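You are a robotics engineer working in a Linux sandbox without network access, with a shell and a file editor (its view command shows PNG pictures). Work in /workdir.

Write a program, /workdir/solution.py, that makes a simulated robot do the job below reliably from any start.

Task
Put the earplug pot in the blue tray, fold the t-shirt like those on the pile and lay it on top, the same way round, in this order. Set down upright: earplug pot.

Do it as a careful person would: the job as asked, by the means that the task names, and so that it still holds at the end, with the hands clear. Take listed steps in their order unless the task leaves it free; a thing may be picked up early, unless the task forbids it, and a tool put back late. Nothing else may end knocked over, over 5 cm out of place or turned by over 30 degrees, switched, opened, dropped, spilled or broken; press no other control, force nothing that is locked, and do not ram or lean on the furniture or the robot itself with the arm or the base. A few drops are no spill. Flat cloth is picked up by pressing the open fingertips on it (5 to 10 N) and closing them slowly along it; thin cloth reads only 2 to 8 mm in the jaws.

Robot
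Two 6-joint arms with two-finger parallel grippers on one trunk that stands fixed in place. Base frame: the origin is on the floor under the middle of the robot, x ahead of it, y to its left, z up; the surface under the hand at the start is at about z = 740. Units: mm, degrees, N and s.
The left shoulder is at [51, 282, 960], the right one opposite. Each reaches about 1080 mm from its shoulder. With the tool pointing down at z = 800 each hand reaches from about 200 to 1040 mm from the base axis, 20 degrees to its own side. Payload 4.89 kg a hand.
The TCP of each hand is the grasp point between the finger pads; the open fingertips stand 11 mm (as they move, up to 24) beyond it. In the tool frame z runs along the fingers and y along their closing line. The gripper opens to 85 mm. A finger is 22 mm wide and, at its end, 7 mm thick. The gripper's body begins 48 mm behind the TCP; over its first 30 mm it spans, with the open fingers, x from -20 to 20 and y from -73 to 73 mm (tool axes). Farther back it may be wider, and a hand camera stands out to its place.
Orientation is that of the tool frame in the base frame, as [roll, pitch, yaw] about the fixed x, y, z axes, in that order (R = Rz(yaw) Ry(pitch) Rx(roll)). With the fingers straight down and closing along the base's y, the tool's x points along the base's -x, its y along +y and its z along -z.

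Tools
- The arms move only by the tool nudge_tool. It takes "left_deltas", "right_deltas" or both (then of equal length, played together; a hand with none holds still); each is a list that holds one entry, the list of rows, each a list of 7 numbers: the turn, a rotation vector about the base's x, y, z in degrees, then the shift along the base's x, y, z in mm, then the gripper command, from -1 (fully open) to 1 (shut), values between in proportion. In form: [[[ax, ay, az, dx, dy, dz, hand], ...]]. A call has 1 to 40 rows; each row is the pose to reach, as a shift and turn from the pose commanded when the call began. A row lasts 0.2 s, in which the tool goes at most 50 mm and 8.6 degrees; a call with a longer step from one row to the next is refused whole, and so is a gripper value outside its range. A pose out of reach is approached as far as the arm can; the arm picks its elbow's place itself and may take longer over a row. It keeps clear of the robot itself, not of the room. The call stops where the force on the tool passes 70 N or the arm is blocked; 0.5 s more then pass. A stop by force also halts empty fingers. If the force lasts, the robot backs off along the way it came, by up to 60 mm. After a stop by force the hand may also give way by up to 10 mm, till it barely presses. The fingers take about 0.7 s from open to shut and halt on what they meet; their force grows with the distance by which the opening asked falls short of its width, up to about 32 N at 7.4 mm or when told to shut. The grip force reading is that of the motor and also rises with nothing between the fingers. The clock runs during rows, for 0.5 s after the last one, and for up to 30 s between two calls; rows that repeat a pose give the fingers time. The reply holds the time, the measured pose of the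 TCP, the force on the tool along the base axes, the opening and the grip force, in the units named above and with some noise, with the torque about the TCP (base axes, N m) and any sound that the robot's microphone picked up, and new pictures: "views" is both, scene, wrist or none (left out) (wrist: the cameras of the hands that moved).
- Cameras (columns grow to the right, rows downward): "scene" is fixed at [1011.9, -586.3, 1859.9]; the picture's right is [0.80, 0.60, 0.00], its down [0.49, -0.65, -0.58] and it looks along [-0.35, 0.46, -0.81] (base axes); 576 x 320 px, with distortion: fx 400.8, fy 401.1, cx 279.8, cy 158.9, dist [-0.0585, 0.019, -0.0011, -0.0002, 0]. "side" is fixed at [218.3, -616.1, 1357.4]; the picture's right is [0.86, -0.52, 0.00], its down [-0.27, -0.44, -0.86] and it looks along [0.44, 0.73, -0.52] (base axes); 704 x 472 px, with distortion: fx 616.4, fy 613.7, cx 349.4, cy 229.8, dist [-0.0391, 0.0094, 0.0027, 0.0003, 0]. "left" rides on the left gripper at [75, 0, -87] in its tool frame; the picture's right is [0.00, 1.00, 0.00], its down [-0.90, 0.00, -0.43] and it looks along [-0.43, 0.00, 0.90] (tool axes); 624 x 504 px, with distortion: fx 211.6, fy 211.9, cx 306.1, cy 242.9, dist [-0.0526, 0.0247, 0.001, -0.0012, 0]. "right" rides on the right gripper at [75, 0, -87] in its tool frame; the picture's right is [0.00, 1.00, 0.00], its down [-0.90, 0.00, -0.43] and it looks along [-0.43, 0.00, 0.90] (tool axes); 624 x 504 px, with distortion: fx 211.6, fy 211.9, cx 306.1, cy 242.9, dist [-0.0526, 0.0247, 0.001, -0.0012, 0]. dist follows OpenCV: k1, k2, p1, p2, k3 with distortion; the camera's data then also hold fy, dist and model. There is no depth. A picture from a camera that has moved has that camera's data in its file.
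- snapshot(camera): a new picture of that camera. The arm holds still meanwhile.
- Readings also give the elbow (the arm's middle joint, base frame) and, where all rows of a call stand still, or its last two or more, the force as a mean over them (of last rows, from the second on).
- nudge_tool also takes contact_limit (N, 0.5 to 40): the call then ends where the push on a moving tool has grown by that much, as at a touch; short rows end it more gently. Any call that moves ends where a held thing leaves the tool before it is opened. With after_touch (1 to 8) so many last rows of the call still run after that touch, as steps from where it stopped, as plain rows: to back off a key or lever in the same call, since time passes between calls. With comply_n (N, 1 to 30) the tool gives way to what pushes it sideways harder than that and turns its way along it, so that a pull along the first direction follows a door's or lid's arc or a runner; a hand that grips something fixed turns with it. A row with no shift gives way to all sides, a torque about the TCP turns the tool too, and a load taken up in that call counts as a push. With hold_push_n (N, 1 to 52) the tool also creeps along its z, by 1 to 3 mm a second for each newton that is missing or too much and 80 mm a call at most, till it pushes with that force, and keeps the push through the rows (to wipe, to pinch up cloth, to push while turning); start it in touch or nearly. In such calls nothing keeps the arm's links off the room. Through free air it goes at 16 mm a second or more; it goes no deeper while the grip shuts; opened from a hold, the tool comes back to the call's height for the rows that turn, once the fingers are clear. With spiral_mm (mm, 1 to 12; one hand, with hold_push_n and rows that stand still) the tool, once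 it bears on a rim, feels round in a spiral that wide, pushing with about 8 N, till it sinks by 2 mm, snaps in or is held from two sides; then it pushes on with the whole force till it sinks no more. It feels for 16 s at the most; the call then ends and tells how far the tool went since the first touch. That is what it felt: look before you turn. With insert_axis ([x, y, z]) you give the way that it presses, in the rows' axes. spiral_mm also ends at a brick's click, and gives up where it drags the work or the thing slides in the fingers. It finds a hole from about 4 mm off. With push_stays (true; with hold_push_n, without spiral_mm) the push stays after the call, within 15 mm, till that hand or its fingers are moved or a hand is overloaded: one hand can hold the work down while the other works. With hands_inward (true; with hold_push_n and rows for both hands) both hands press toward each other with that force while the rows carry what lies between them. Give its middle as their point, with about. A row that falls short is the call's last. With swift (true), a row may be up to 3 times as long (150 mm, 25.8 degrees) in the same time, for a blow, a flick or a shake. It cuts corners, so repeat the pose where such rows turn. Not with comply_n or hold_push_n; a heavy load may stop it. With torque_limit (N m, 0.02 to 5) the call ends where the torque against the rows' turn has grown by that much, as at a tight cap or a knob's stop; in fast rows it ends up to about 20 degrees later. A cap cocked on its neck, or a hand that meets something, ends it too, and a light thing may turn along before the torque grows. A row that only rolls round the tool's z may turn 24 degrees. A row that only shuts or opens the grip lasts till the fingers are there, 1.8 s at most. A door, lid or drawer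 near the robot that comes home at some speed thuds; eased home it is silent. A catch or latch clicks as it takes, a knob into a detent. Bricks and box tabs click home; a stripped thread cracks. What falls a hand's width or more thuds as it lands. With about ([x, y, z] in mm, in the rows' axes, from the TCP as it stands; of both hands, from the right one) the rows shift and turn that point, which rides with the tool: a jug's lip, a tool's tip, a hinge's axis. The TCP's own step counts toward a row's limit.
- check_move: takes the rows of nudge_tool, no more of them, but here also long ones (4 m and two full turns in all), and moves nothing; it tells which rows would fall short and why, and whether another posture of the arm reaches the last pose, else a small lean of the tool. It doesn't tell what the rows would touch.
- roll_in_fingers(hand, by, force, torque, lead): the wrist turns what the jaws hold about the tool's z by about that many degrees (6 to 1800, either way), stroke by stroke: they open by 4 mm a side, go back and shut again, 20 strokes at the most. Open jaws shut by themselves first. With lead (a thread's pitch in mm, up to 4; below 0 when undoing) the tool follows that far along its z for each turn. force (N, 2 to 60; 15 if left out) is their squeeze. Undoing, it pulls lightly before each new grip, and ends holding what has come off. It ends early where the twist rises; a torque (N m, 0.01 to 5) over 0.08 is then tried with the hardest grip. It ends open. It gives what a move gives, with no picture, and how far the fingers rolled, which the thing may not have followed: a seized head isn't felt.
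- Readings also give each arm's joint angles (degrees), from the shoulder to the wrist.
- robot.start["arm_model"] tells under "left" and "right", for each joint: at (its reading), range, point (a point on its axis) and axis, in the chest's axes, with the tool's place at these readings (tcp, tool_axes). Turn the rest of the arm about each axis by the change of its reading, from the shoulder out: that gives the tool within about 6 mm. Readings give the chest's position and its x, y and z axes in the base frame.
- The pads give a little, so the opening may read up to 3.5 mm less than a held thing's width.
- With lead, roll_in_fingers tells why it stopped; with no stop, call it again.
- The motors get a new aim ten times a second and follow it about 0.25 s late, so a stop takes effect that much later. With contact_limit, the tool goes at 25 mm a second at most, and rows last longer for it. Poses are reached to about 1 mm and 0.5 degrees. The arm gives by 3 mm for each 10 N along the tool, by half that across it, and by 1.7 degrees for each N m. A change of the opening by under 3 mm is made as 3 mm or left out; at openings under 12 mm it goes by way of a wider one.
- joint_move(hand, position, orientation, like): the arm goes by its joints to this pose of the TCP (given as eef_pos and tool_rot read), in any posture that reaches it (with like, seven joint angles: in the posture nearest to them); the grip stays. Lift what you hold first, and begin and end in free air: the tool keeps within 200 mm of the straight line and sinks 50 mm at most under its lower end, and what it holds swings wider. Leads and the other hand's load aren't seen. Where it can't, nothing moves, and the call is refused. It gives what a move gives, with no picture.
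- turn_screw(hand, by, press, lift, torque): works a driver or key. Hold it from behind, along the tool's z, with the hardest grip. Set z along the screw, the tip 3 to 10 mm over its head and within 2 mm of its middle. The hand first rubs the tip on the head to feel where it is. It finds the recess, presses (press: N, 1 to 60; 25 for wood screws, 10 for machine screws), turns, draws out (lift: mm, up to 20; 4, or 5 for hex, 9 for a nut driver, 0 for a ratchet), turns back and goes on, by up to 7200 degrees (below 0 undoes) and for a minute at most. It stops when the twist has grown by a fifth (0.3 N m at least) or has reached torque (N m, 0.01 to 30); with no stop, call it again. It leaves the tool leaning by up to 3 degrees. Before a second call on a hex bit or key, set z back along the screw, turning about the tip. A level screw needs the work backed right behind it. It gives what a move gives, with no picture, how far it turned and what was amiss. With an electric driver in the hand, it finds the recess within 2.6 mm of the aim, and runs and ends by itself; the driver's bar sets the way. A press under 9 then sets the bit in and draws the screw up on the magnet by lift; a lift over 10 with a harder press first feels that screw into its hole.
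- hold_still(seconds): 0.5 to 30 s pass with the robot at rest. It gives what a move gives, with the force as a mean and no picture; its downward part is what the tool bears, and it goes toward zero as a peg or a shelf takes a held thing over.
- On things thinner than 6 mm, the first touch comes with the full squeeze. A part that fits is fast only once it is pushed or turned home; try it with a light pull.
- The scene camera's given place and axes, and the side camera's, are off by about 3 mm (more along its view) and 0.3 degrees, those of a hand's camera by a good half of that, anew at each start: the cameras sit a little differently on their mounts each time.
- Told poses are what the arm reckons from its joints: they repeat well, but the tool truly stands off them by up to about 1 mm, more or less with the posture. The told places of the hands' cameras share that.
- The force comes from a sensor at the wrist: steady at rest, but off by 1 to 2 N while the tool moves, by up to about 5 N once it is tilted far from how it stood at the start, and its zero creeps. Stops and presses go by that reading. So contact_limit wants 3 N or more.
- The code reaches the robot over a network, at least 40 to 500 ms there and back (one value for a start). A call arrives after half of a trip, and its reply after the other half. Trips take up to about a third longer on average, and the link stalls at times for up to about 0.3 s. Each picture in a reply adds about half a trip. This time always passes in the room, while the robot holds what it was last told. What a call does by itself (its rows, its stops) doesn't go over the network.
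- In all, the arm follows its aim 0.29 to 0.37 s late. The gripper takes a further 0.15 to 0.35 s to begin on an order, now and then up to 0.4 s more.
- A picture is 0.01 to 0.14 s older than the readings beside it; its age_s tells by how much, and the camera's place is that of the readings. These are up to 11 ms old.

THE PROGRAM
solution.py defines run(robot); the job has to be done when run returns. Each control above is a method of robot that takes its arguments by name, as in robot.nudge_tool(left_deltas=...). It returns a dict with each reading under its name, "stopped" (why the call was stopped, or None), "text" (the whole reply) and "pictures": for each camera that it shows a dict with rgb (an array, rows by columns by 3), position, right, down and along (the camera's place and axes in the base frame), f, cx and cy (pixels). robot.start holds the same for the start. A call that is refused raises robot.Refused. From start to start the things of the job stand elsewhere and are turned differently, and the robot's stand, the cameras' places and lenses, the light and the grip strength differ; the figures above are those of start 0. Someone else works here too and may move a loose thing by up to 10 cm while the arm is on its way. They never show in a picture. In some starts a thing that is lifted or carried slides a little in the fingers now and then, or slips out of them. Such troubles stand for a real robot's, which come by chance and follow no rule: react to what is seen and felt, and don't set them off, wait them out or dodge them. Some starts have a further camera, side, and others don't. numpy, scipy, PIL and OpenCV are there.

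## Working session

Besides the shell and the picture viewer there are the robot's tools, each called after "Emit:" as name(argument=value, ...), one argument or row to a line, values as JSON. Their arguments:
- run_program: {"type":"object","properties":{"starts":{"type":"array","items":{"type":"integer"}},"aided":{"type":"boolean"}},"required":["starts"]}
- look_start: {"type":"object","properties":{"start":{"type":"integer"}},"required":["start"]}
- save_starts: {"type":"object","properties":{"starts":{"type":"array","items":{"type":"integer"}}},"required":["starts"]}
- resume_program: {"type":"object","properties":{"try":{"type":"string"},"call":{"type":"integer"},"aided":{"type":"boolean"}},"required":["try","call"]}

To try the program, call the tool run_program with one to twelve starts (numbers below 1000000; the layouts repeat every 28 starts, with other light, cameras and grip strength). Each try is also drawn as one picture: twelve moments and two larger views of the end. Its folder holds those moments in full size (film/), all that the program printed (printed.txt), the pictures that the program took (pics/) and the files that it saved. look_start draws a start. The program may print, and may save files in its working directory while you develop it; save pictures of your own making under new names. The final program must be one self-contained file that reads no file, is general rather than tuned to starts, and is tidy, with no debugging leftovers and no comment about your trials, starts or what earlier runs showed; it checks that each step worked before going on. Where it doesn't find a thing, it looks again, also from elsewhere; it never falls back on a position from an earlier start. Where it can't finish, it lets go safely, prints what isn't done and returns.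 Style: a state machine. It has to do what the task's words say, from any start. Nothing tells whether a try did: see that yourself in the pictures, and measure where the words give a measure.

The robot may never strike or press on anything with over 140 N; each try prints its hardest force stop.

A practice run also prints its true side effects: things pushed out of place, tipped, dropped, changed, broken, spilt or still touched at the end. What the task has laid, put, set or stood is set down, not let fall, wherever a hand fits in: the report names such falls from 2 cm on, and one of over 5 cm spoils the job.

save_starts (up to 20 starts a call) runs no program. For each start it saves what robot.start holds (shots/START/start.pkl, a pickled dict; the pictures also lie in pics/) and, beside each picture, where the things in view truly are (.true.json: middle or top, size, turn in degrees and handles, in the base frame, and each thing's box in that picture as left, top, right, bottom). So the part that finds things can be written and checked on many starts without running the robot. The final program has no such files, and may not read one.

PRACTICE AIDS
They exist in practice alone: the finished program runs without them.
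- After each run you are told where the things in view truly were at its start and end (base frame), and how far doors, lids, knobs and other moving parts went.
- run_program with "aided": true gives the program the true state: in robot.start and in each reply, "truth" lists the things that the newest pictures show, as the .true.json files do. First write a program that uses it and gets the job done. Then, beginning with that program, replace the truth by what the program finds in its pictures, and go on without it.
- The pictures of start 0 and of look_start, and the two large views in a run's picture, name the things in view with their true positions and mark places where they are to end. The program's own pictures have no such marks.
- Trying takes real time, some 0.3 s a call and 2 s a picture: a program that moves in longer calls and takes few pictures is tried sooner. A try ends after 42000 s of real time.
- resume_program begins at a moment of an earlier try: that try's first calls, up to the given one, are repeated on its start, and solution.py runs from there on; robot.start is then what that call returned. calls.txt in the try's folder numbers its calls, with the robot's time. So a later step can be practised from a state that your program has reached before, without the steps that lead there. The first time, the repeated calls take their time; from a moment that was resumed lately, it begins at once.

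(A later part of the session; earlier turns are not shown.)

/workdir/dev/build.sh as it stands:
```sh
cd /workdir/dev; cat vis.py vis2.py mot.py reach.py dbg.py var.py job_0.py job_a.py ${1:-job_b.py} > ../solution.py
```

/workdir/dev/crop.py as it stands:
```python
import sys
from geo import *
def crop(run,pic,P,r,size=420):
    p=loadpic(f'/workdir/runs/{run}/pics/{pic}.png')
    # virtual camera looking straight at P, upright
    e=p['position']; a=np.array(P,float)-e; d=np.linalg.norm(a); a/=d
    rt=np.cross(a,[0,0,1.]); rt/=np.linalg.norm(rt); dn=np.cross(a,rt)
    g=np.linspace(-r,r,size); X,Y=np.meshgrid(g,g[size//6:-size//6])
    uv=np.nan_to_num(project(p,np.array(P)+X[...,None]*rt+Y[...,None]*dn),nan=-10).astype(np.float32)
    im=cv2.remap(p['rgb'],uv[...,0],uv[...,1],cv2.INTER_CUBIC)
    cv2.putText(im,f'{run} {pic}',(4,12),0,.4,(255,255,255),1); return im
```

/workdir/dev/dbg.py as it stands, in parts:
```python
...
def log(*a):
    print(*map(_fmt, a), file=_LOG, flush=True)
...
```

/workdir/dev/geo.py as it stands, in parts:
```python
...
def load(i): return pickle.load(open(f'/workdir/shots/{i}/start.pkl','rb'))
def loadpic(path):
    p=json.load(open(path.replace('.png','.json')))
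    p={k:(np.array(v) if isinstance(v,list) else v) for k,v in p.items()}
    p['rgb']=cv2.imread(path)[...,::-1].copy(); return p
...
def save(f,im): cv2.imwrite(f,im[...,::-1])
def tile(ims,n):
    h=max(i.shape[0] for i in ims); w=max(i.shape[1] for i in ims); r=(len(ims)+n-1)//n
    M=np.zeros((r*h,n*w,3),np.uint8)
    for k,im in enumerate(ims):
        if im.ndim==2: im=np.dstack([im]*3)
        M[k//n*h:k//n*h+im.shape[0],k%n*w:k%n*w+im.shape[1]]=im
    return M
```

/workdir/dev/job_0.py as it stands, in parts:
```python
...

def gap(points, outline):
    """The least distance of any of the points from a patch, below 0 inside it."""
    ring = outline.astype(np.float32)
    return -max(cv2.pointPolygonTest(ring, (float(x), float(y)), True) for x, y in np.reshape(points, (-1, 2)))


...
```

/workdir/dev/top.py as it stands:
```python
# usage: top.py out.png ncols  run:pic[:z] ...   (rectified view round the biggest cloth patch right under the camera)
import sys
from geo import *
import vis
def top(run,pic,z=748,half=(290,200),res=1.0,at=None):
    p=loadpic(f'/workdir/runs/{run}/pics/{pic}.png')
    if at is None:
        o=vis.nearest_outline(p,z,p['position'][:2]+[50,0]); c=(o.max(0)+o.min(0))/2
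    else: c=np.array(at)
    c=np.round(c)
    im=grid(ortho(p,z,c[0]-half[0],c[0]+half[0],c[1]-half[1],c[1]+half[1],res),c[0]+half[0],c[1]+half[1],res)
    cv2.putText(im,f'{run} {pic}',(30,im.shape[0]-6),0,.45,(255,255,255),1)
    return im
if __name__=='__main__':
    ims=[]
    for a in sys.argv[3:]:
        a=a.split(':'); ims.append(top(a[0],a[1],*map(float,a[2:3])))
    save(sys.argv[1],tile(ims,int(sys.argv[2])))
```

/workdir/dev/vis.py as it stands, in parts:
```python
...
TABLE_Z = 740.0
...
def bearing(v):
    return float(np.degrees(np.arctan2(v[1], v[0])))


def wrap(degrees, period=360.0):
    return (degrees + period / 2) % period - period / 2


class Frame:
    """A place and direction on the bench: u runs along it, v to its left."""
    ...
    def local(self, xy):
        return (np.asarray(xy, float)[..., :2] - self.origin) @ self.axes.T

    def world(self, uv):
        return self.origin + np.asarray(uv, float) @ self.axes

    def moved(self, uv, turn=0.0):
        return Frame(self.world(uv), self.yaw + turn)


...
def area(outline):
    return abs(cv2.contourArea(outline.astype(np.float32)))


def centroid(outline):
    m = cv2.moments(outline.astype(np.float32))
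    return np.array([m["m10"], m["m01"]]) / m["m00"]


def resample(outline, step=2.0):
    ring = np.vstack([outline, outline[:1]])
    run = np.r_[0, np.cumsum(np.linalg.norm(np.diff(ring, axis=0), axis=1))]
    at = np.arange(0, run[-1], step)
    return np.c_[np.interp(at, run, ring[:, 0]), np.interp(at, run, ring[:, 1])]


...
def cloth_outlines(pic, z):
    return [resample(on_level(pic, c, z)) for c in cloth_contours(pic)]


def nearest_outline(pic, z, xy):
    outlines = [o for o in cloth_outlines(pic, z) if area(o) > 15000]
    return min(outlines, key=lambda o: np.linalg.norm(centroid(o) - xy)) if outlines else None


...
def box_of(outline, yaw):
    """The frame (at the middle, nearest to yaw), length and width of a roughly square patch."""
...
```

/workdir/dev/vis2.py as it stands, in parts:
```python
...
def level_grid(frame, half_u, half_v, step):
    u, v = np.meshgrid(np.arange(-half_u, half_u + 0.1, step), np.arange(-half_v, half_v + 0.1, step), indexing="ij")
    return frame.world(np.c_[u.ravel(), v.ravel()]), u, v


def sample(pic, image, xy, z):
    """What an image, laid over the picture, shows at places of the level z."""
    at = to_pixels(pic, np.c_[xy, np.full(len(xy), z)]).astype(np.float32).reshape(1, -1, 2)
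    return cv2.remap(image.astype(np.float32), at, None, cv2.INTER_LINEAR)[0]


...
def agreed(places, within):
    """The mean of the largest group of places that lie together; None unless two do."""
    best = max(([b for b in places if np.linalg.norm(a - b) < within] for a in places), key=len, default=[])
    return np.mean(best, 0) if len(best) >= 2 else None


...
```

Emit:
run_program(
  starts=[13,0,8,10,5,7,3,2,6,9,11,12],
  aided=true,
)

```text
start 13: the program ran to its end; ended at 23 s after 9 calls; force stops 0; side effects: none; picture: runs/007_start13/film.png
truly, at the start (base frame, mm): earplug pot middle [827.0, -234.0, 766.0], turned 160.0 degrees; tray top [824.0, -369.0, 744.0], turned -78.0 degrees; small t-shirt middle [689.0, 161.0, 742.0], its own corners (two of the hem, then the upper outer ends) [[430.0, -23.0, 742.0], [428.0, 342.0, 742.0], [814.0, 436.0, 743.0], [817.0, -113.0, 742.0]], the middle of its top edge [913.0, 162.0, 742.0], 100% lying open; folded t-shirt middle [589.0, -362.0, 792.0], turned -92.0 degrees; folded t-shirt middle [593.0, -358.0, 771.0], turned -91.0 degrees; folded t-shirt middle [587.0, -366.0, 750.0], turned -93.0 degrees; blue tray middle [824.0, -369.0, 757.0], turned -78.0 degrees
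truly, at the end (base frame, mm): earplug pot middle [826.0, -366.0, 770.0], turned 169.0 degrees; tray top [824.0, -369.0, 744.0], turned -78.0 degrees; small t-shirt middle [689.0, 161.0, 742.0], its own corners (two of the hem, then the upper outer ends) [[430.0, -23.0, 742.0], [428.0, 342.0, 742.0], [814.0, 436.0, 743.0], [817.0, -113.0, 742.0]], the middle of its top edge [913.0, 162.0, 742.0], 100% lying open; blue tray middle [824.0, -369.0, 757.0], turned -78.0 degrees; folded t-shirt middle [589.0, -362.0, 792.0], turned -92.0 degrees; folded t-shirt middle [593.0, -358.0, 771.0], turned -91.0 degrees; folded t-shirt middle [587.0, -366.0, 750.0], turned -93.0 degrees; carton middle [1100.0, -450.0, 810.0], turned -94.0 degrees; pen pot middle [1150.0, -200.0, 789.0], turned -90.0 degrees

start 0: the program ran to its end; ended at 23 s after 9 calls; force stops 0; side effects: none; picture: runs/007_start0/film.png
truly, at the start (base frame, mm): earplug pot middle [800.0, -77.0, 766.0], turned -107.0 degrees; tray top [749.0, -209.0, 744.0], turned -67.0 degrees; small t-shirt middle [587.0, 254.0, 742.0], its own corners (two of the hem, then the upper outer ends) [[340.0, 55.0, 742.0], [316.0, 419.0, 742.0], [695.0, 537.0, 743.0], [732.0, -11.0, 743.0]], the middle of its top edge [810.0, 270.0, 742.0], 100% lying open; folded t-shirt middle [497.0, -256.0, 792.0], turned -84.0 degrees; folded t-shirt middle [504.0, -244.0, 771.0], turned -83.0 degrees; folded t-shirt middle [499.0, -253.0, 750.0], turned -85.0 degrees; blue tray middle [749.0, -209.0, 757.0], turned -67.0 degrees
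truly, at the end (base frame, mm): earplug pot middle [750.0, -208.0, 770.0], turned -117.0 degrees; tray top [749.0, -209.0, 744.0], turned -67.0 degrees; small t-shirt middle [587.0, 254.0, 742.0], its own corners (two of the hem, then the upper outer ends) [[340.0, 55.0, 742.0], [316.0, 419.0, 742.0], [695.0, 537.0, 743.0], [732.0, -11.0, 743.0]], the middle of its top edge [810.0, 270.0, 742.0], 100% lying open; blue tray middle [749.0, -209.0, 757.0], turned -67.0 degrees; folded t-shirt middle [497.0, -256.0, 792.0], turned -84.0 degrees; folded t-shirt middle [504.0, -244.0, 771.0], turned -83.0 degrees; folded t-shirt middle [499.0, -253.0, 750.0], turned -85.0 degrees; carton middle [1000.0, -350.0, 810.0], turned -94.0 degrees; pen pot middle [1050.0, -100.0, 789.0], turned -90.0 degrees

start 8: the program ran to its end; ended at 24 s after 9 calls; force stops 0; side effects: none; picture: runs/007_start8/film.png
truly, at the start (base frame, mm): earplug pot middle [739.0, 54.0, 766.0], turned 106.0 degrees; tray top [910.0, -103.0, 744.0], turned -87.0 degrees; small t-shirt middle [759.0, 300.0, 742.0], its own corners (two of the hem, then the upper outer ends) [[499.0, 117.0, 742.0], [499.0, 482.0, 743.0], [886.0, 574.0, 743.0], [886.0, 25.0, 743.0]], the middle of its top edge [983.0, 300.0, 742.0], 100% lying open; folded t-shirt middle [645.0, -171.0, 792.0], turned -102.0 degrees; folded t-shirt middle [650.0, -176.0, 771.0], turned -101.0 degrees; folded t-shirt middle [644.0, -179.0, 750.0], turned -104.0 degrees
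truly, at the end (base frame, mm): earplug pot middle [914.0, -102.0, 770.0], turned 91.0 degrees; tray top [910.0, -103.0, 744.0], turned -87.0 degrees; small t-shirt middle [759.0, 300.0, 742.0], its own corners (two of the hem, then the upper outer ends) [[499.0, 117.0, 742.0], [499.0, 482.0, 743.0], [886.0, 574.0, 743.0], [886.0, 25.0, 743.0]], the middle of its top edge [983.0, 300.0, 742.0], 100% lying open; blue tray middle [910.0, -103.0, 757.0], turned -87.0 degrees; folded t-shirt middle [645.0, -171.0, 792.0], turned -102.0 degrees; folded t-shirt middle [650.0, -176.0, 771.0], turned -101.0 degrees; folded t-shirt middle [644.0, -179.0, 750.0], turned -104.0 degrees; pen pot middle [1200.0, -50.0, 789.0], turned -90.0 degrees; carton middle [1150.0, -300.0, 810.0], turned -94.0 degrees

start 10: the program ran to its end; ended at 27 s after 9 calls; force stops 0; side effects: none; picture: runs/007_start10/film.png
truly, at the start (base frame, mm): earplug pot middle [686.0, -187.0, 766.0], turned -9.0 degrees; tray top [916.0, -151.0, 744.0], turned 82.0 degrees; small t-shirt middle [685.0, 170.0, 742.0], its own corners (two of the hem, then the upper outer ends) [[437.0, -28.0, 742.0], [414.0, 336.0, 742.0], [794.0, 452.0, 743.0], [829.0, -96.0, 743.0]], the middle of its top edge [909.0, 184.0, 742.0], 100% lying open; folded t-shirt middle [585.0, -369.0, 792.0], turned -104.0 degrees; folded t-shirt middle [590.0, -372.0, 771.0], turned -103.0 degrees; folded t-shirt middle [583.0, -375.0, 750.0], turned -106.0 degrees; blue tray middle [916.0, -151.0, 757.0], turned 82.0 degrees
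truly, at the end (base frame, mm): earplug pot middle [922.0, -151.0, 770.0], turned -13.0 degrees; tray top [916.0, -151.0, 744.0], turned 82.0 degrees; small t-shirt middle [685.0, 170.0, 742.0], its own corners (two of the hem, then the upper outer ends) [[437.0, -28.0, 742.0], [414.0, 336.0, 742.0], [794.0, 452.0, 743.0], [829.0, -96.0, 743.0]], the middle of its top edge [909.0, 184.0, 742.0], 100% lying open; blue tray middle [916.0, -151.0, 757.0], turned 82.0 degrees; pen pot middle [1100.0, -200.0, 789.0], turned -90.0 degrees; carton middle [1050.0, -450.0, 810.0], turned -94.0 degrees; folded t-shirt middle [590.0, -372.0, 771.0], turned -103.0 degrees; folded t-shirt middle [585.0, -369.0, 792.0], turned -104.0 degrees; folded t-shirt middle [583.0, -375.0, 750.0], turned -106.0 degrees

start 5: the program ran to its end; ended at 23 s after 9 calls; force stops 0; side effects: none; picture: runs/007_start5/film.png
truly, at the start (base frame, mm): earplug pot middle [928.0, -233.0, 766.0], turned -62.0 degrees; tray top [754.0, -304.0, 744.0], turned 75.0 degrees; small t-shirt middle [633.0, 183.0, 742.0], its own corners (two of the hem, then the upper outer ends) [[367.0, 10.0, 742.0], [380.0, 374.0, 742.0], [770.0, 452.0, 743.0], [750.0, -96.0, 743.0]], the middle of its top edge [857.0, 174.0, 742.0], 100% lying open; folded t-shirt middle [520.0, -308.0, 792.0], turned -88.0 degrees; blue tray middle [754.0, -304.0, 757.0], turned 75.0 degrees; folded t-shirt middle [527.0, -300.0, 771.0], turned -87.0 degrees; folded t-shirt middle [520.0, -309.0, 750.0], turned -89.0 degrees
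truly, at the end (base frame, mm): earplug pot middle [752.0, -302.0, 770.0], turned -62.0 degrees; tray top [754.0, -304.0, 744.0], turned 75.0 degrees; small t-shirt middle [633.0, 183.0, 742.0], its own corners (two of the hem, then the upper outer ends) [[367.0, 10.0, 742.0], [380.0, 374.0, 742.0], [770.0, 452.0, 743.0], [750.0, -96.0, 743.0]], the middle of its top edge [857.0, 174.0, 742.0], 100% lying open; blue tray middle [754.0, -304.0, 757.0], turned 75.0 degrees; folded t-shirt middle [520.0, -308.0, 792.0], turned -88.0 degrees; folded t-shirt middle [527.0, -300.0, 771.0], turned -87.0 degrees; folded t-shirt middle [520.0, -309.0, 750.0], turned -89.0 degrees; carton middle [1050.0, -450.0, 810.0], turned -94.0 degrees; pen pot middle [1100.0, -200.0, 789.0], turned -90.0 degrees

start 7: the program ran to its end; ended at 23 s after 9 calls; force stops 0; side effects: none; picture: runs/007_start7/film.png
truly, at the start (base frame, mm): earplug pot middle [898.0, -224.0, 766.0], turned -129.0 degrees; tray top [803.0, -370.0, 744.0], turned -75.0 degrees; small t-shirt middle [703.0, 130.0, 742.0], its own corners (two of the hem, then the upper outer ends) [[437.0, -44.0, 742.0], [450.0, 321.0, 742.0], [839.0, 399.0, 743.0], [820.0, -149.0, 743.0]], the middle of its top edge [927.0, 122.0, 742.0], 100% lying open; folded t-shirt middle [578.0, -292.0, 792.0], turned -92.0 degrees; folded t-shirt middle [582.0, -288.0, 771.0], turned -91.0 degrees; blue tray middle [803.0, -370.0, 757.0], turned -75.0 degrees; folded t-shirt middle [576.0, -296.0, 750.0], turned -93.0 degrees
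truly, at the end (base frame, mm): earplug pot middle [805.0, -371.0, 770.0], turned -128.0 degrees; tray top [803.0, -370.0, 744.0], turned -75.0 degrees; small t-shirt middle [703.0, 130.0, 742.0], its own corners (two of the hem, then the upper outer ends) [[437.0, -44.0, 742.0], [450.0, 321.0, 742.0], [839.0, 399.0, 743.0], [820.0, -149.0, 743.0]], the middle of its top edge [927.0, 122.0, 742.0], 100% lying open; blue tray middle [803.0, -370.0, 757.0], turned -75.0 degrees; folded t-shirt middle [578.0, -292.0, 792.0], turned -92.0 degrees; folded t-shirt middle [582.0, -288.0, 771.0], turned -91.0 degrees; folded t-shirt middle [576.0, -296.0, 750.0], turned -93.0 degrees; carton middle [1100.0, -450.0, 810.0], turned -94.0 degrees; pen pot middle [1150.0, -200.0, 789.0], turned -90.0 degrees

start 3: the program ran to its end; ended at 25 s after 9 calls; force stops 0; side effects: none; picture: runs/007_start3/film.png
truly, at the start (base frame, mm): earplug pot middle [638.0, -101.0, 766.0], turned 96.0 degrees; tray top [863.0, -170.0, 744.0], turned -84.0 degrees; small t-shirt middle [686.0, 234.0, 742.0], its own corners (two of the hem, then the upper outer ends) [[418.0, 65.0, 742.0], [435.0, 429.0, 742.0], [826.0, 503.0, 743.0], [800.0, -46.0, 742.0]], the middle of its top edge [910.0, 224.0, 742.0], 100% lying open; folded t-shirt middle [521.0, -281.0, 792.0], turned -85.0 degrees; folded t-shirt middle [528.0, -271.0, 771.0], turned -84.0 degrees; folded t-shirt middle [524.0, -280.0, 750.0], turned -87.0 degrees; blue tray middle [863.0, -170.0, 757.0], turned -84.0 degrees; carton middle [1050.0, -400.0, 810.0], turned -94.0 degrees
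truly, at the end (base frame, mm): earplug pot middle [860.0, -171.0, 770.0], turned 76.0 degrees; tray top [863.0, -170.0, 744.0], turned -84.0 degrees; small t-shirt middle [686.0, 234.0, 742.0], its own corners (two of the hem, then the upper outer ends) [[418.0, 65.0, 742.0], [435.0, 429.0, 742.0], [826.0, 503.0, 743.0], [800.0, -46.0, 742.0]], the middle of its top edge [910.0, 224.0, 742.0], 100% lying open; blue tray middle [863.0, -170.0, 757.0], turned -84.0 degrees; pen pot middle [1100.0, -150.0, 789.0], turned -90.0 degrees; carton middle [1050.0, -400.0, 810.0], turned -94.0 degrees; folded t-shirt middle [521.0, -281.0, 792.0], turned -85.0 degrees; folded t-shirt middle [528.0, -271.0, 771.0], turned -84.0 degrees; folded t-shirt middle [524.0, -280.0, 750.0], turned -87.0 degrees

start 2: the program ran to its end; ended at 26 s after 9 calls; force stops 0; side effects: none; picture: runs/007_start2/film.png
truly, at the start (base frame, mm): earplug pot middle [733.0, -162.0, 766.0], turned -133.0 degrees; tray top [772.0, -320.0, 744.0], turned -98.0 degrees; small t-shirt middle [638.0, 222.0, 742.0], its own corners (two of the hem, then the upper outer ends) [[378.0, 40.0, 742.0], [379.0, 405.0, 742.0], [765.0, 496.0, 743.0], [764.0, -53.0, 743.0]], the middle of its top edge [862.0, 221.0, 742.0], 100% lying open; folded t-shirt middle [511.0, -250.0, 792.0], turned -91.0 degrees; folded t-shirt middle [516.0, -244.0, 771.0], turned -90.0 degrees; folded t-shirt middle [510.0, -253.0, 750.0], turned -92.0 degrees; blue tray middle [772.0, -320.0, 757.0], turned -98.0 degrees
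truly, at the end (base frame, mm): earplug pot middle [771.0, -323.0, 770.0], turned -133.0 degrees; tray top [772.0, -320.0, 744.0], turned -98.0 degrees; small t-shirt middle [638.0, 222.0, 742.0], its own corners (two of the hem, then the upper outer ends) [[378.0, 40.0, 742.0], [379.0, 405.0, 742.0], [765.0, 496.0, 743.0], [764.0, -53.0, 743.0]], the middle of its top edge [862.0, 221.0, 742.0], 100% lying open; blue tray middle [772.0, -320.0, 757.0], turned -98.0 degrees; folded t-shirt middle [511.0, -250.0, 792.0], turned -91.0 degrees; folded t-shirt middle [516.0, -244.0, 771.0], turned -90.0 degrees; carton middle [1050.0, -400.0, 810.0], turned -94.0 degrees; folded t-shirt middle [510.0, -253.0, 750.0], turned -92.0 degrees; pen pot middle [1100.0, -150.0, 789.0], turned -90.0 degrees

start 6: the program ran to its end; ended at 24 s after 9 calls; force stops 0; side effects: none; picture: runs/007_start6/film.png
truly, at the start (base frame, mm): earplug pot middle [853.0, -108.0, 766.0], turned -40.0 degrees; tray top [770.0, -310.0, 744.0], turned -114.0 degrees; small t-shirt middle [709.0, 213.0, 742.0], its own corners (two of the hem, then the upper outer ends) [[448.0, 32.0, 742.0], [451.0, 397.0, 742.0], [838.0, 486.0, 743.0], [834.0, -62.0, 743.0]], the middle of its top edge [933.0, 211.0, 742.0], 100% lying open; folded t-shirt middle [528.0, -282.0, 792.0], turned -85.0 degrees; folded t-shirt middle [535.0, -271.0, 771.0], turned -83.0 degrees; folded t-shirt middle [530.0, -280.0, 750.0], turned -86.0 degrees; blue tray middle [770.0, -310.0, 757.0], turned -114.0 degrees
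truly, at the end (base frame, mm): earplug pot middle [773.0, -309.0, 770.0], turned -40.0 degrees; tray top [770.0, -310.0, 744.0], turned -114.0 degrees; small t-shirt middle [709.0, 213.0, 742.0], its own corners (two of the hem, then the upper outer ends) [[448.0, 32.0, 742.0], [451.0, 397.0, 742.0], [838.0, 486.0, 743.0], [834.0, -62.0, 743.0]], the middle of its top edge [933.0, 211.0, 742.0], 100% lying open; blue tray middle [770.0, -310.0, 757.0], turned -114.0 degrees; folded t-shirt middle [528.0, -282.0, 792.0], turned -85.0 degrees; folded t-shirt middle [535.0, -271.0, 771.0], turned -83.0 degrees; folded t-shirt middle [530.0, -280.0, 750.0], turned -86.0 degrees; carton middle [1050.0, -400.0, 810.0], turned -94.0 degrees; pen pot middle [1100.0, -150.0, 789.0], turned -90.0 degrees

start 9: the program ran to its end; ended at 20 s after 9 calls; force stops 0; side effects: none; picture: runs/007_start9/film.png
truly, at the start (base frame, mm): earplug pot middle [789.0, -69.0, 766.0], turned 152.0 degrees; tray top [771.0, -194.0, 744.0], turned -96.0 degrees; small t-shirt middle [595.0, 275.0, 742.0], its own corners (two of the hem, then the upper outer ends) [[325.0, 109.0, 742.0], [347.0, 473.0, 742.0], [738.0, 542.0, 743.0], [705.0, -6.0, 743.0]], the middle of its top edge [819.0, 262.0, 742.0], 100% lying open; folded t-shirt middle [501.0, -198.0, 792.0], turned -97.0 degrees; folded t-shirt middle [505.0, -198.0, 771.0], turned -96.0 degrees; folded t-shirt middle [499.0, -205.0, 750.0], turned -98.0 degrees; blue tray middle [771.0, -194.0, 757.0], turned -96.0 degrees
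truly, at the end (base frame, mm): earplug pot middle [774.0, -196.0, 770.0], turned 111.0 degrees; tray top [771.0, -194.0, 744.0], turned -96.0 degrees; small t-shirt middle [595.0, 275.0, 742.0], its own corners (two of the hem, then the upper outer ends) [[325.0, 109.0, 742.0], [347.0, 473.0, 742.0], [738.0, 542.0, 743.0], [705.0, -6.0, 743.0]], the middle of its top edge [819.0, 262.0, 742.0], 100% lying open; blue tray middle [771.0, -194.0, 757.0], turned -96.0 degrees; folded t-shirt middle [501.0, -198.0, 792.0], turned -97.0 degrees; folded t-shirt middle [505.0, -198.0, 771.0], turned -96.0 degrees; carton middle [1000.0, -350.0, 810.0], turned -94.0 degrees; folded t-shirt middle [499.0, -205.0, 750.0], turned -98.0 degrees; pen pot middle [1050.0, -100.0, 789.0], turned -90.0 degrees

start 11: the program ran to its end; ended at 26 s after 9 calls; force stops 0; side effects: none; picture: runs/007_start11/film.png
truly, at the start (base frame, mm): earplug pot middle [652.0, 11.0, 766.0], turned -32.0 degrees; tray top [820.0, -202.0, 744.0], turned -83.0 degrees; small t-shirt middle [702.0, 281.0, 742.0], its own corners (two of the hem, then the upper outer ends) [[449.0, 90.0, 742.0], [436.0, 454.0, 742.0], [819.0, 560.0, 743.0], [838.0, 11.0, 743.0]], the middle of its top edge [926.0, 289.0, 742.0], 100% lying open; folded t-shirt middle [558.0, -166.0, 792.0], turned -90.0 degrees; folded t-shirt middle [565.0, -160.0, 771.0], turned -89.0 degrees; folded t-shirt middle [557.0, -168.0, 750.0], turned -91.0 degrees; blue tray middle [820.0, -202.0, 757.0], turned -83.0 degrees
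truly, at the end (base frame, mm): earplug pot middle [820.0, -201.0, 770.0], turned 18.0 degrees; tray top [820.0, -202.0, 744.0], turned -83.0 degrees; small t-shirt middle [702.0, 281.0, 742.0], its own corners (two of the hem, then the upper outer ends) [[449.0, 90.0, 742.0], [436.0, 454.0, 742.0], [819.0, 560.0, 743.0], [838.0, 11.0, 743.0]], the middle of its top edge [926.0, 289.0, 742.0], 100% lying open; blue tray middle [820.0, -202.0, 757.0], turned -83.0 degrees; folded t-shirt middle [558.0, -166.0, 792.0], turned -90.0 degrees; folded t-shirt middle [565.0, -160.0, 771.0], turned -89.0 degrees; folded t-shirt middle [557.0, -168.0, 750.0], turned -91.0 degrees; carton middle [1100.0, -350.0, 810.0], turned -94.0 degrees; pen pot middle [1150.0, -100.0, 789.0], turned -90.0 degrees

start 12: the program ran to its end; ended at 26 s after 10 calls; force stops 0; side effects: none; picture: runs/007_start12/film.png
truly, at the start (base frame, mm): earplug pot middle [740.0, -71.0, 766.0], turned -66.0 degrees; tray top [849.0, -263.0, 744.0], turned -64.0 degrees; small t-shirt middle [683.0, 259.0, 742.0], its own corners (two of the hem, then the upper outer ends) [[410.0, 98.0, 742.0], [439.0, 462.0, 742.0], [832.0, 522.0, 743.0], [787.0, -25.0, 742.0]], the middle of its top edge [906.0, 241.0, 742.0], 100% lying open; folded t-shirt middle [574.0, -233.0, 792.0], turned -97.0 degrees; folded t-shirt middle [579.0, -233.0, 771.0], turned -96.0 degrees; folded t-shirt middle [573.0, -240.0, 750.0], turned -99.0 degrees; blue tray middle [849.0, -263.0, 757.0], turned -64.0 degrees; carton middle [1050.0, -350.0, 810.0], turned -94.0 degrees
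truly, at the end (base frame, mm): earplug pot middle [843.0, -271.0, 770.0], turned -65.0 degrees; tray top [849.0, -263.0, 744.0], turned -64.0 degrees; small t-shirt middle [683.0, 259.0, 742.0], its own corners (two of the hem, then the upper outer ends) [[410.0, 98.0, 742.0], [439.0, 462.0, 742.0], [832.0, 522.0, 743.0], [787.0, -25.0, 742.0]], the middle of its top edge [906.0, 241.0, 742.0], 100% lying open; blue tray middle [849.0, -263.0, 757.0], turned -64.0 degrees; carton middle [1050.0, -350.0, 810.0], turned -94.0 degrees; folded t-shirt middle [574.0, -233.0, 792.0], turned -97.0 degrees; folded t-shirt middle [579.0, -233.0, 771.0], turned -96.0 degrees; folded t-shirt middle [573.0, -240.0, 750.0], turned -99.0 degrees; pen pot middle [1100.0, -100.0, 789.0], turned -90.0 degrees
```

```bash
cd /workdir; for s in 13 12; do echo "=== $s"; cut -c1-110 runs/007_start$s/log.txt; done; for s in 0 8 10 5 7 3 2 6 9 11; do echo "$s: $(grep 'true earplug' runs/007_start$s/log.txt | sed 's/.*pot //' | tr -d ' ' | tr '\n' ' ') $(grep -c 'true blue' runs/007_start$s/log.txt) $(grep 'let go' runs/007_start$s/log.txt | cut -c1-16)"; done
```

```text
=== 13
== survey
  t=2.0 (11) survey: l [687,159,1149] d[0,0,0] s668 F[0.8,1.2,-0.1] w85.2 g0.0 | r [627,-363,1049] d[0,0,0] s5
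      true earplug pot (827, -234, 766, 0)
      true folded t-shirt (589, -362, 792, 0)
      true blue tray (824, -369, 757, 0)
== seek_pot
found [822.2, -235.2] None [824.4, -371.4]
== aim_at_pot
  t=5.3 (23) over pot: r [822,-235,827] d[0,0,0] s674 F[0.2,-0.3,0.4] w66.0 g0.0 
pot [824.8, -232.1] lean 0
  t=6.7 (30) aim: r [825,-232,807] d[0,0,0] s676 F[0.6,-0.5,0.8] w66.0 g0.0 
pot [823.8, -231.8] lean 0
== grip_pot
  t=9.7 (40) round pot: r [824,-232,757] d[0,-1,0] s676 F[0.4,-0.2,0.4] w66.0 g0.1 
  t=12.5 (54) grip: r [824,-231,757] d[0,0,0] s676 F[0.5,-0.2,0.8] w32.8 g19.2 
      true earplug pot (827, -232, 766, 0)
== carry_pot
  t=14.7 (67) over tray: r [824,-371,806] d[0,0,0] s654 F[0.3,-0.3,0.1] w32.8 g18.8 
      true earplug pot (828, -371, 814, 0)
tray [821.9, -366.4]
== set_pot
  t=16.1 (73) aim: r [822,-367,800] d[0,0,0] s652 F[0.2,-0.2,0.0] w32.8 g19.1 
      true earplug pot (826, -367, 809, 0)
  t=19.0 (87) set: r [822,-366,761] d[1,0,12] s653 F[0.6,-0.3,1.2] w32.8 g19.3 stopped in row 11 (right hand):
      true earplug pot (826, -367, 770, 0)
== leave_pot
  t=22.5 (101) let go: r [822,-366,836] d[0,0,0] s654 F[0.3,0.0,0.0] w45.6 g0.2 
== seek_pot
found [825.7, -364.8] None [821.7, -367.4]
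== look_shirt
=== 12
== survey
  t=2.2 (11) survey: l [690,262,1149] d[0,0,0] s643 F[-0.1,0.7,0.3] w85.2 g0.1 | r [629,-234,1049] d[0,0,0] s5
      true earplug pot (740, -71, 766, 0)
      true folded t-shirt (574, -233, 792, 0)
      true blue tray (849, -263, 757, 0)
== seek_pot
found [742.1, -72.0] None [853.7, -265.6]
== aim_at_pot
  t=5.7 (25) over pot: r [743,-71,827] d[1,1,0] s655 F[0.4,0.6,0.6] w66.5 g0.1 
pot [740.9, -72.2] lean 0
  t=7.2 (32) aim: r [740,-72,807] d[-1,0,0] s653 F[0.6,0.0,0.5] w66.5 g0.1 
pot [741.1, -71.8] lean 0
== grip_pot
  t=10.3 (43) round pot: r [742,-72,757] d[1,0,0] s654 F[0.6,0.5,0.8] w66.5 g0.1 
  t=12.5 (52) grip: r [741,-72,758] d[0,0,1] s654 F[0.2,0.9,2.4] w33.6 g19.9 
== carry_pot
  t=15.5 (71) over tray: r [853,-266,805] d[0,0,-1] s698 F[-0.1,1.0,0.4] w33.6 g19.3 
      true earplug pot (852, -266, 813, 0)
tray [841.2, -270.6]
  t=17.0 (82) over tray: r [842,-271,807] d[0,0,1] s684 F[0.2,1.0,0.2] w33.6 g18.9 
      true earplug pot (840, -271, 815, 1)
tray [843.7, -270.6]
== set_pot
  t=18.5 (89) aim: r [844,-271,800] d[0,0,0] s687 F[0.3,0.0,1.0] w33.6 g19.6 
      true earplug pot (842, -271, 808, 0)
  t=21.5 (102) set: r [844,-271,762] d[0,0,13] s688 F[0.3,1.4,1.1] w33.6 g19.3 stopped in row 11 (right hand):
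      true earplug pot (843, -271, 770, 0)
== leave_pot
  t=25.1 (119) let go: r [843,-271,837] d[0,0,0] s687 F[0.1,0.8,1.1] w46.1 g0.1 
== seek_pot
found [846.2, -273.0] None [850.9, -267.4]
== look_shirt
0: (800,-77,766,0) (747,-208,814,0) (751,-207,809,0) (750,-208,770,0)  1   t=23.0 (105) l
8: (739,54,766,0) (911,-99,816,0) (914,-102,809,0) (914,-102,770,0)  1   t=23.4 (108) l
10: (686,-187,766,0) (684,-185,766,0) (920,-151,814,0) (922,-151,810,0) (922,-150,770,0)  1   t=26.0 (120) l
5: (928,-233,766,0) (753,-302,814,0) (753,-301,809,0) (753,-302,770,0)  1   t=22.3 (97) le
7: (898,-224,766,0) (898,-226,766,0) (806,-374,815,0) (804,-371,808,0) (805,-371,770,0)  1   t=22.7 (103) l
3: (638,-101,766,0) (863,-169,814,0) (860,-171,810,0) (860,-171,770,0)  1   t=24.6 (109) l
2: (733,-162,766,0) (733,-160,766,0) (775,-321,814,0) (771,-322,808,0) (771,-324,770,0)  1   t=25.4 (106) l
6: (853,-108,766,0) (853,-110,766,0) (773,-310,816,1) (773,-308,809,1) (773,-309,770,0)  1   t=23.9 (104) l
9: (789,-69,766,0) (790,-71,766,0) (773,-196,816,0) (773,-195,809,0) (774,-196,770,0)  1   t=19.5 (86) le
11: (652,11,766,0) (822,-202,841,0) (819,-201,810,0) (820,-201,770,0)  1   t=26.2 (111) l
```

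```bash
cd /workdir/dev; cat > vis3.py <<'E'


def find_pile(pics):
    """The rough place on which two pictures show a square patch of cloth."""
    outlines = [o for pic in pics for o in cloth_outlines(pic, TABLE_Z + 45)]
    return agreed([centroid(o) for o in outlines if 35e3 < area(o) < 110e3 and fill(o) > 0.8], 60)


def find_spread(pics, pile):
    """The largest patch of cloth on the bench that is clear of the pile."""
    outlines = [o for pic in pics for o in cloth_outlines(pic, TABLE_Z + 3)]
    return max((o for o in outlines if 90e3 < area(o) < 400e3 and gap(pile, o) > 0), key=area, default=None)


def print_on(pic, frame, z):
    """Places of the level z round the frame, and how plainly each shows white print on cloth."""
    xy, u, _ = level_grid(frame, 81, 81, 3)
    rgb = sample(pic, pic["rgb"], xy, z).reshape(*u.shape, 3)
    pale = rgb[..., 1] / (rgb[..., 0] + 1)
    other = cv2.dilate(((pale > 1.1) | (rgb[..., 0] < 70)).astype(np.uint8), np.ones((7, 7), np.uint8)) > 0
    white = np.where(other, 0, np.maximum(pale - np.median(pale) - 0.08, 0))
    return xy, cv2.GaussianBlur(white, (0, 0), 1.2).ravel()


def print_frame(pic, frame, z):
    """The frame at the print's middle that runs across its lines, nearest to the given one; None without print."""
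    xy, white = print_on(pic, frame, z)
    if white.sum() < 10:
        return None
    lines = np.linalg.eigh(np.cov(xy.T, aweights=white))[1][:, 1]
    return Frame(np.average(xy, 0, white), frame.yaw + wrap(bearing(lines) + 90 - frame.yaw, 180))


def print_level(pics, frame):
    """The height at which two pictures show the print at the same place; None if there is none."""
    levels = np.arange(TABLE_Z + 6, TABLE_Z + 160, 2.0)
    pairs = ([print_on(pic, frame, z)[1] for pic in pics] for z in levels)
    likeness = [a @ b / (np.linalg.norm(a) * np.linalg.norm(b) + 1e-9) for a, b in pairs]
    return float(levels[np.argmax(likeness)]) if max(likeness) > 0.8 else None


def neckline(pic, frame, z):
    """How plainly a collar's arc shows at the front of a folded shirt."""
    u, radius, angle = np.meshgrid(np.arange(80, 136, 5.0), np.arange(40, 92, 4.0), np.radians(np.arange(-60, 61, 6.0)), indexing="ij")
    xy = frame.world(np.c_[(u - radius * np.cos(angle)).ravel(), (radius * np.sin(angle)).ravel()])
    red = np.log(sample(pic, pic["rgb"][..., 0], xy, z) + 10).reshape(u.shape)
    return float(np.percentile(red[:, 2:] - red[:, :-2], 25, axis=2).max())


def collar_first(pic, frame, z):
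    """A folded shirt's frame, turned by quarters so that it points to the collar; None if it isn't face up."""
    printed = print_frame(pic, frame, z)
    if printed is None:
        return None
    turn = 90 * round(wrap(printed.yaw - frame.yaw) / 90)
    return max((frame.moved((0, 0), turn + half) for half in (0, 180)), key=lambda f: neckline(pic, f, z))


def raggedness(outline, frame, width):
    """How far the front edge of a square patch strays from a straight line."""
    u, v = frame.local(outline).T
    edge = (u > 0) & (np.abs(v) < 0.42 * width)
    return float(np.std(u[edge] - np.polyval(np.polyfit(v[edge], u[edge], 1), v[edge])))
E
python3 - <<'E'
s=open('vis.py').read()
s=s.replace('''def resample(''','''def fill(outline):
    """The share of its smallest rectangle that a patch covers."""
    return area(outline) / np.prod(cv2.minAreaRect(outline.astype(np.float32))[1])


def gap(points, outline):
    """The least distance of any of the points from a patch, below 0 inside it."""
    ring = outline.astype(np.float32)
    return -max(cv2.pointPolygonTest(ring, (float(x), float(y)), True) for x, y in np.reshape(points, (-1, 2)))


def square(frame, length, width):
    return frame.world(np.array([[1, 1], [-1, 1], [-1, -1], [1, -1]]) * [length / 2, width / 2])


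def resample(''')
open('vis.py','w').write(s)
s=open('job_0.py').read()
s=s[:s.index("def gap(")]
open('job_0.py','w').write(s)
E
cat > t_pile.py <<'E'
import glob,json,time,sys
from geo import *
exec(open('vis.py').read()+open('vis2.py').read()+open('vis3.py').read())
for i in range(14):
    T={}
    for f in glob.glob(f'/workdir/shots/{i}/pics/*.true.json'):
        for t in json.load(open(f))['things']:
            if t['name']!='folded t-shirt' or t['centre'][2]>785: T[t['name']]=t
    P=load(i)['pictures']; pics=[P[c] for c in ('scene','left','right')]
    pile=find_pile(pics); c=np.array(T['folded t-shirt']['centre'][:2]); sp=find_spread(pics,c)
    out=[i,'pile',pile is not None and np.round(pile-c),'shirt',np.round(centroid(sp)-T['small t-shirt']['centre'][:2]),round(area(sp)/1e3)]
    run=glob.glob(f'/workdir/runs/00[67]_start{i}')[-1]
    r,l=(loadpic(f'{run}/pics/001_{h}.png') for h in ('right','left'))
    fr,L,W=box_of(nearest_outline(r,796,c),0); t0=time.process_time()
    out+=['z',print_level([r,l],fr),print_level([r,P['right']],fr),round(time.process_time()-t0,2)]
    tf=Frame(c,T['folded t-shirt']['yaw']+90); pf=print_frame(r,fr,800)
    out+=['box',np.round(tf.local(fr.origin)),round(fr.yaw-tf.yaw,1),round(L),round(W),'print',np.round(tf.local(pf.origin)),round(pf.yaw-tf.yaw,1),round(print_on(r,fr,800)[1].sum()),[round(collar_first(r,fr.moved((0,0),a),800).yaw-fr.yaw) for a in (0,90,180)]]
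    print(*out)
r=loadpic('/workdir/runs/006_start1/pics/048_right.png'); tf=Frame((452,-116),-1); pf=print_frame(r,tf,826); print(tf.local(pf.origin),pf.yaw,collar_first(r,tf,822).yaw,print_level([r,loadpic('/workdir/runs/006_start1/pics/048_scene.png')],tf))
for run,n,y in (('006_start1','036',0),('006_start1','040',180),('006_start4','032',0)):
    p=loadpic(f'/workdir/runs/{run}/pics/{n}_left.png'); o=nearest_outline(p,752,p['position'][:2]); fr,L,W=box_of(o,y)
    print(run,n,[round(raggedness(o,fr.moved((0,0),a),W),1) for a in (0,90,180,270)],round(fill(o),2))
E
python3 t_pile.py
```

```text
0 pile [-2.  1.] shirt [-15.   2.] 193 z 800.0 786.0 0.19 box [-2.  0.] 1.6 229 202 print [-10.  11.] -0.2 46 [0, 0, 0]
1 pile False shirt [-4.  2.] 195 z None 796.0 0.19 box [-5.  1.] 0.7 230 202 print [-13.  14.] -0.9 44 [0, 0, 0]
2 pile [-1. -1.] shirt [-52. -43.] 147 z 788.0 790.0 0.19 box [-0.  1.] 1.0 229 202 print [-8. 12.] -0.7 59 [0, 0, 0]
3 pile False shirt [-17.  -2.] 194 z None None 0.19 box [-4. -1.] 0.9 232 204 print [-12.  12.] -1.1 49 [0, 0, 0]
4 pile [-3. -2.] shirt [4. 2.] 176 z 796.0 796.0 0.19 box [-5. -1.] 1.1 230 203 print [-12.  10.] -0.3 49 [0, 0, 0]
5 pile [14.  7.] shirt [-22.  -2.] 175 z 798.0 800.0 0.19 box [ 3. -1.] 1.5 230 203 print [-5. 10.] -0.3 52 [0, 0, 0]
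6 pile [-1.  3.] shirt [-21.   5.] 181 z None 796.0 0.19 box [-7. -2.] 1.5 231 204 print [-14.   9.] -0.2 47 [0, 0, 0]
7 pile [-1.  1.] shirt [-16.   2.] 181 z 794.0 794.0 0.2 box [-3. -5.] 1.2 229 202 print [-11.   6.] -0.4 48 [0, 0, 0]
8 pile [-2.  5.] shirt [-16.  -1.] 193 z 788.0 796.0 0.19 box [-2. -4.] 0.6 230 202 print [-10.   6.] -0.6 43 [0, 0, 0]
9 pile [ 1. -3.] shirt [ -4. -11.] 187 z 792.0 792.0 0.19 box [-3. -2.] 0.7 228 201 print [-10.   8.] -0.6 46 [0, 0, 0]
10 pile False shirt [-4. -2.] 192 z 796.0 798.0 0.19 box [-2.  1.] 0.5 231 203 print [-10.  11.] -0.9 52 [0, 0, 0]
11 pile [-0.  3.] shirt [-3.  2.] 192 z 798.0 800.0 0.19 box [-0. -2.] 0.9 230 202 print [-8.  9.] -0.7 45 [0, 0, 0]
12 pile [-1. -3.] shirt [-38. -18.] 180 z 794.0 796.0 0.19 box [ 1. -2.] 0.3 229 202 print [-7.  9.] -1.0 44 [0, 0, 0]
13 pile [-2. -1.] shirt [-5. -0.] 188 z 798.0 800.0 0.19 box [-8. -2.] 1.3 232 204 print [-15.   9.] -0.3 51 [0, 0, 0]
[19.58911003  9.52512873] 2.4848207689531705 -1.0 820.0
006_start1 036 [4.2, 0.3, 1.1, 0.9] 0.94
006_start1 040 [4.9, 0.4, 1.4, 0.3] 0.91
006_start4 032 [6.4, 1.0, 0.7, 1.6] 0.9
```

```bash
cd /workdir/dev; python3 - <<'E'
from crop import *
import top,vis
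a=top.top('006_start1','001_right',798,half=(160,140),res=.6,at=(482,-114))
b=top.top('006_start1','048_right',818,half=(160,140),res=.6,at=(452,-116))
c=top.top('007_start13','001_right',798,half=(160,140),res=.6,at=(589,-362))
save('o.png',tile([a,b,c],3))
exec(open('vis.py').read()+open('vis2.py').read()+open('vis3.py').read())
for i in (1,3,10):
    P=load(i)['pictures']
    print(i,[(c,[(round(area(o)/1e3),round(fill(o),2),np.round(centroid(o)).tolist()) for o in cloth_outlines(P[c],785)]) for c in P])
E
```

```text
1 [('scene', [(41, np.float64(0.74), [497.0, -122.0]), (173, np.float64(0.69), [694.0, 316.0])]), ('right', [(73, np.float64(0.55), [719.0, 228.0]), (33, np.float64(0.95), [512.0, -110.0])]), ('left', [(7, np.float64(0.55), [540.0, -6.0]), (137, np.float64(0.67), [635.0, 379.0])]), ('side', [(130, np.float64(0.69), [654.0, 340.0]), (58, np.float64(0.88), [480.0, -116.0])])]
3 [('scene', [(38, np.float64(0.61), [531.0, -303.0]), (167, np.float64(0.68), [716.0, 195.0])]), ('right', [(29, np.float64(0.59), [775.0, 35.0]), (22, np.float64(0.88), [578.0, -278.0])]), ('left', [(139, np.float64(0.66), [656.0, 242.0])]), ('side', [(21, np.float64(0.59), [572.0, -246.0]), (168, np.float64(0.69), [638.0, 180.0]), (212, np.float64(0.75), [2177.0, 1361.0])])]
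10 [('scene', [(29, np.float64(0.67), [580.0, -334.0]), (173, np.float64(0.69), [687.0, 135.0])]), ('right', [(8, np.float64(0.55), [766.0, -53.0]), (48, np.float64(0.83), [575.0, -372.0]), (108, np.float64(0.75), [623.0, 144.0])]), ('left', [(6, np.float64(0.5), [645.0, -267.0]), (145, np.float64(0.67), [649.0, 182.0])]), ('side', [(133, np.float64(0.79), [669.0, 153.0]), (59, np.float64(0.91), [589.0, -365.0])])]
```

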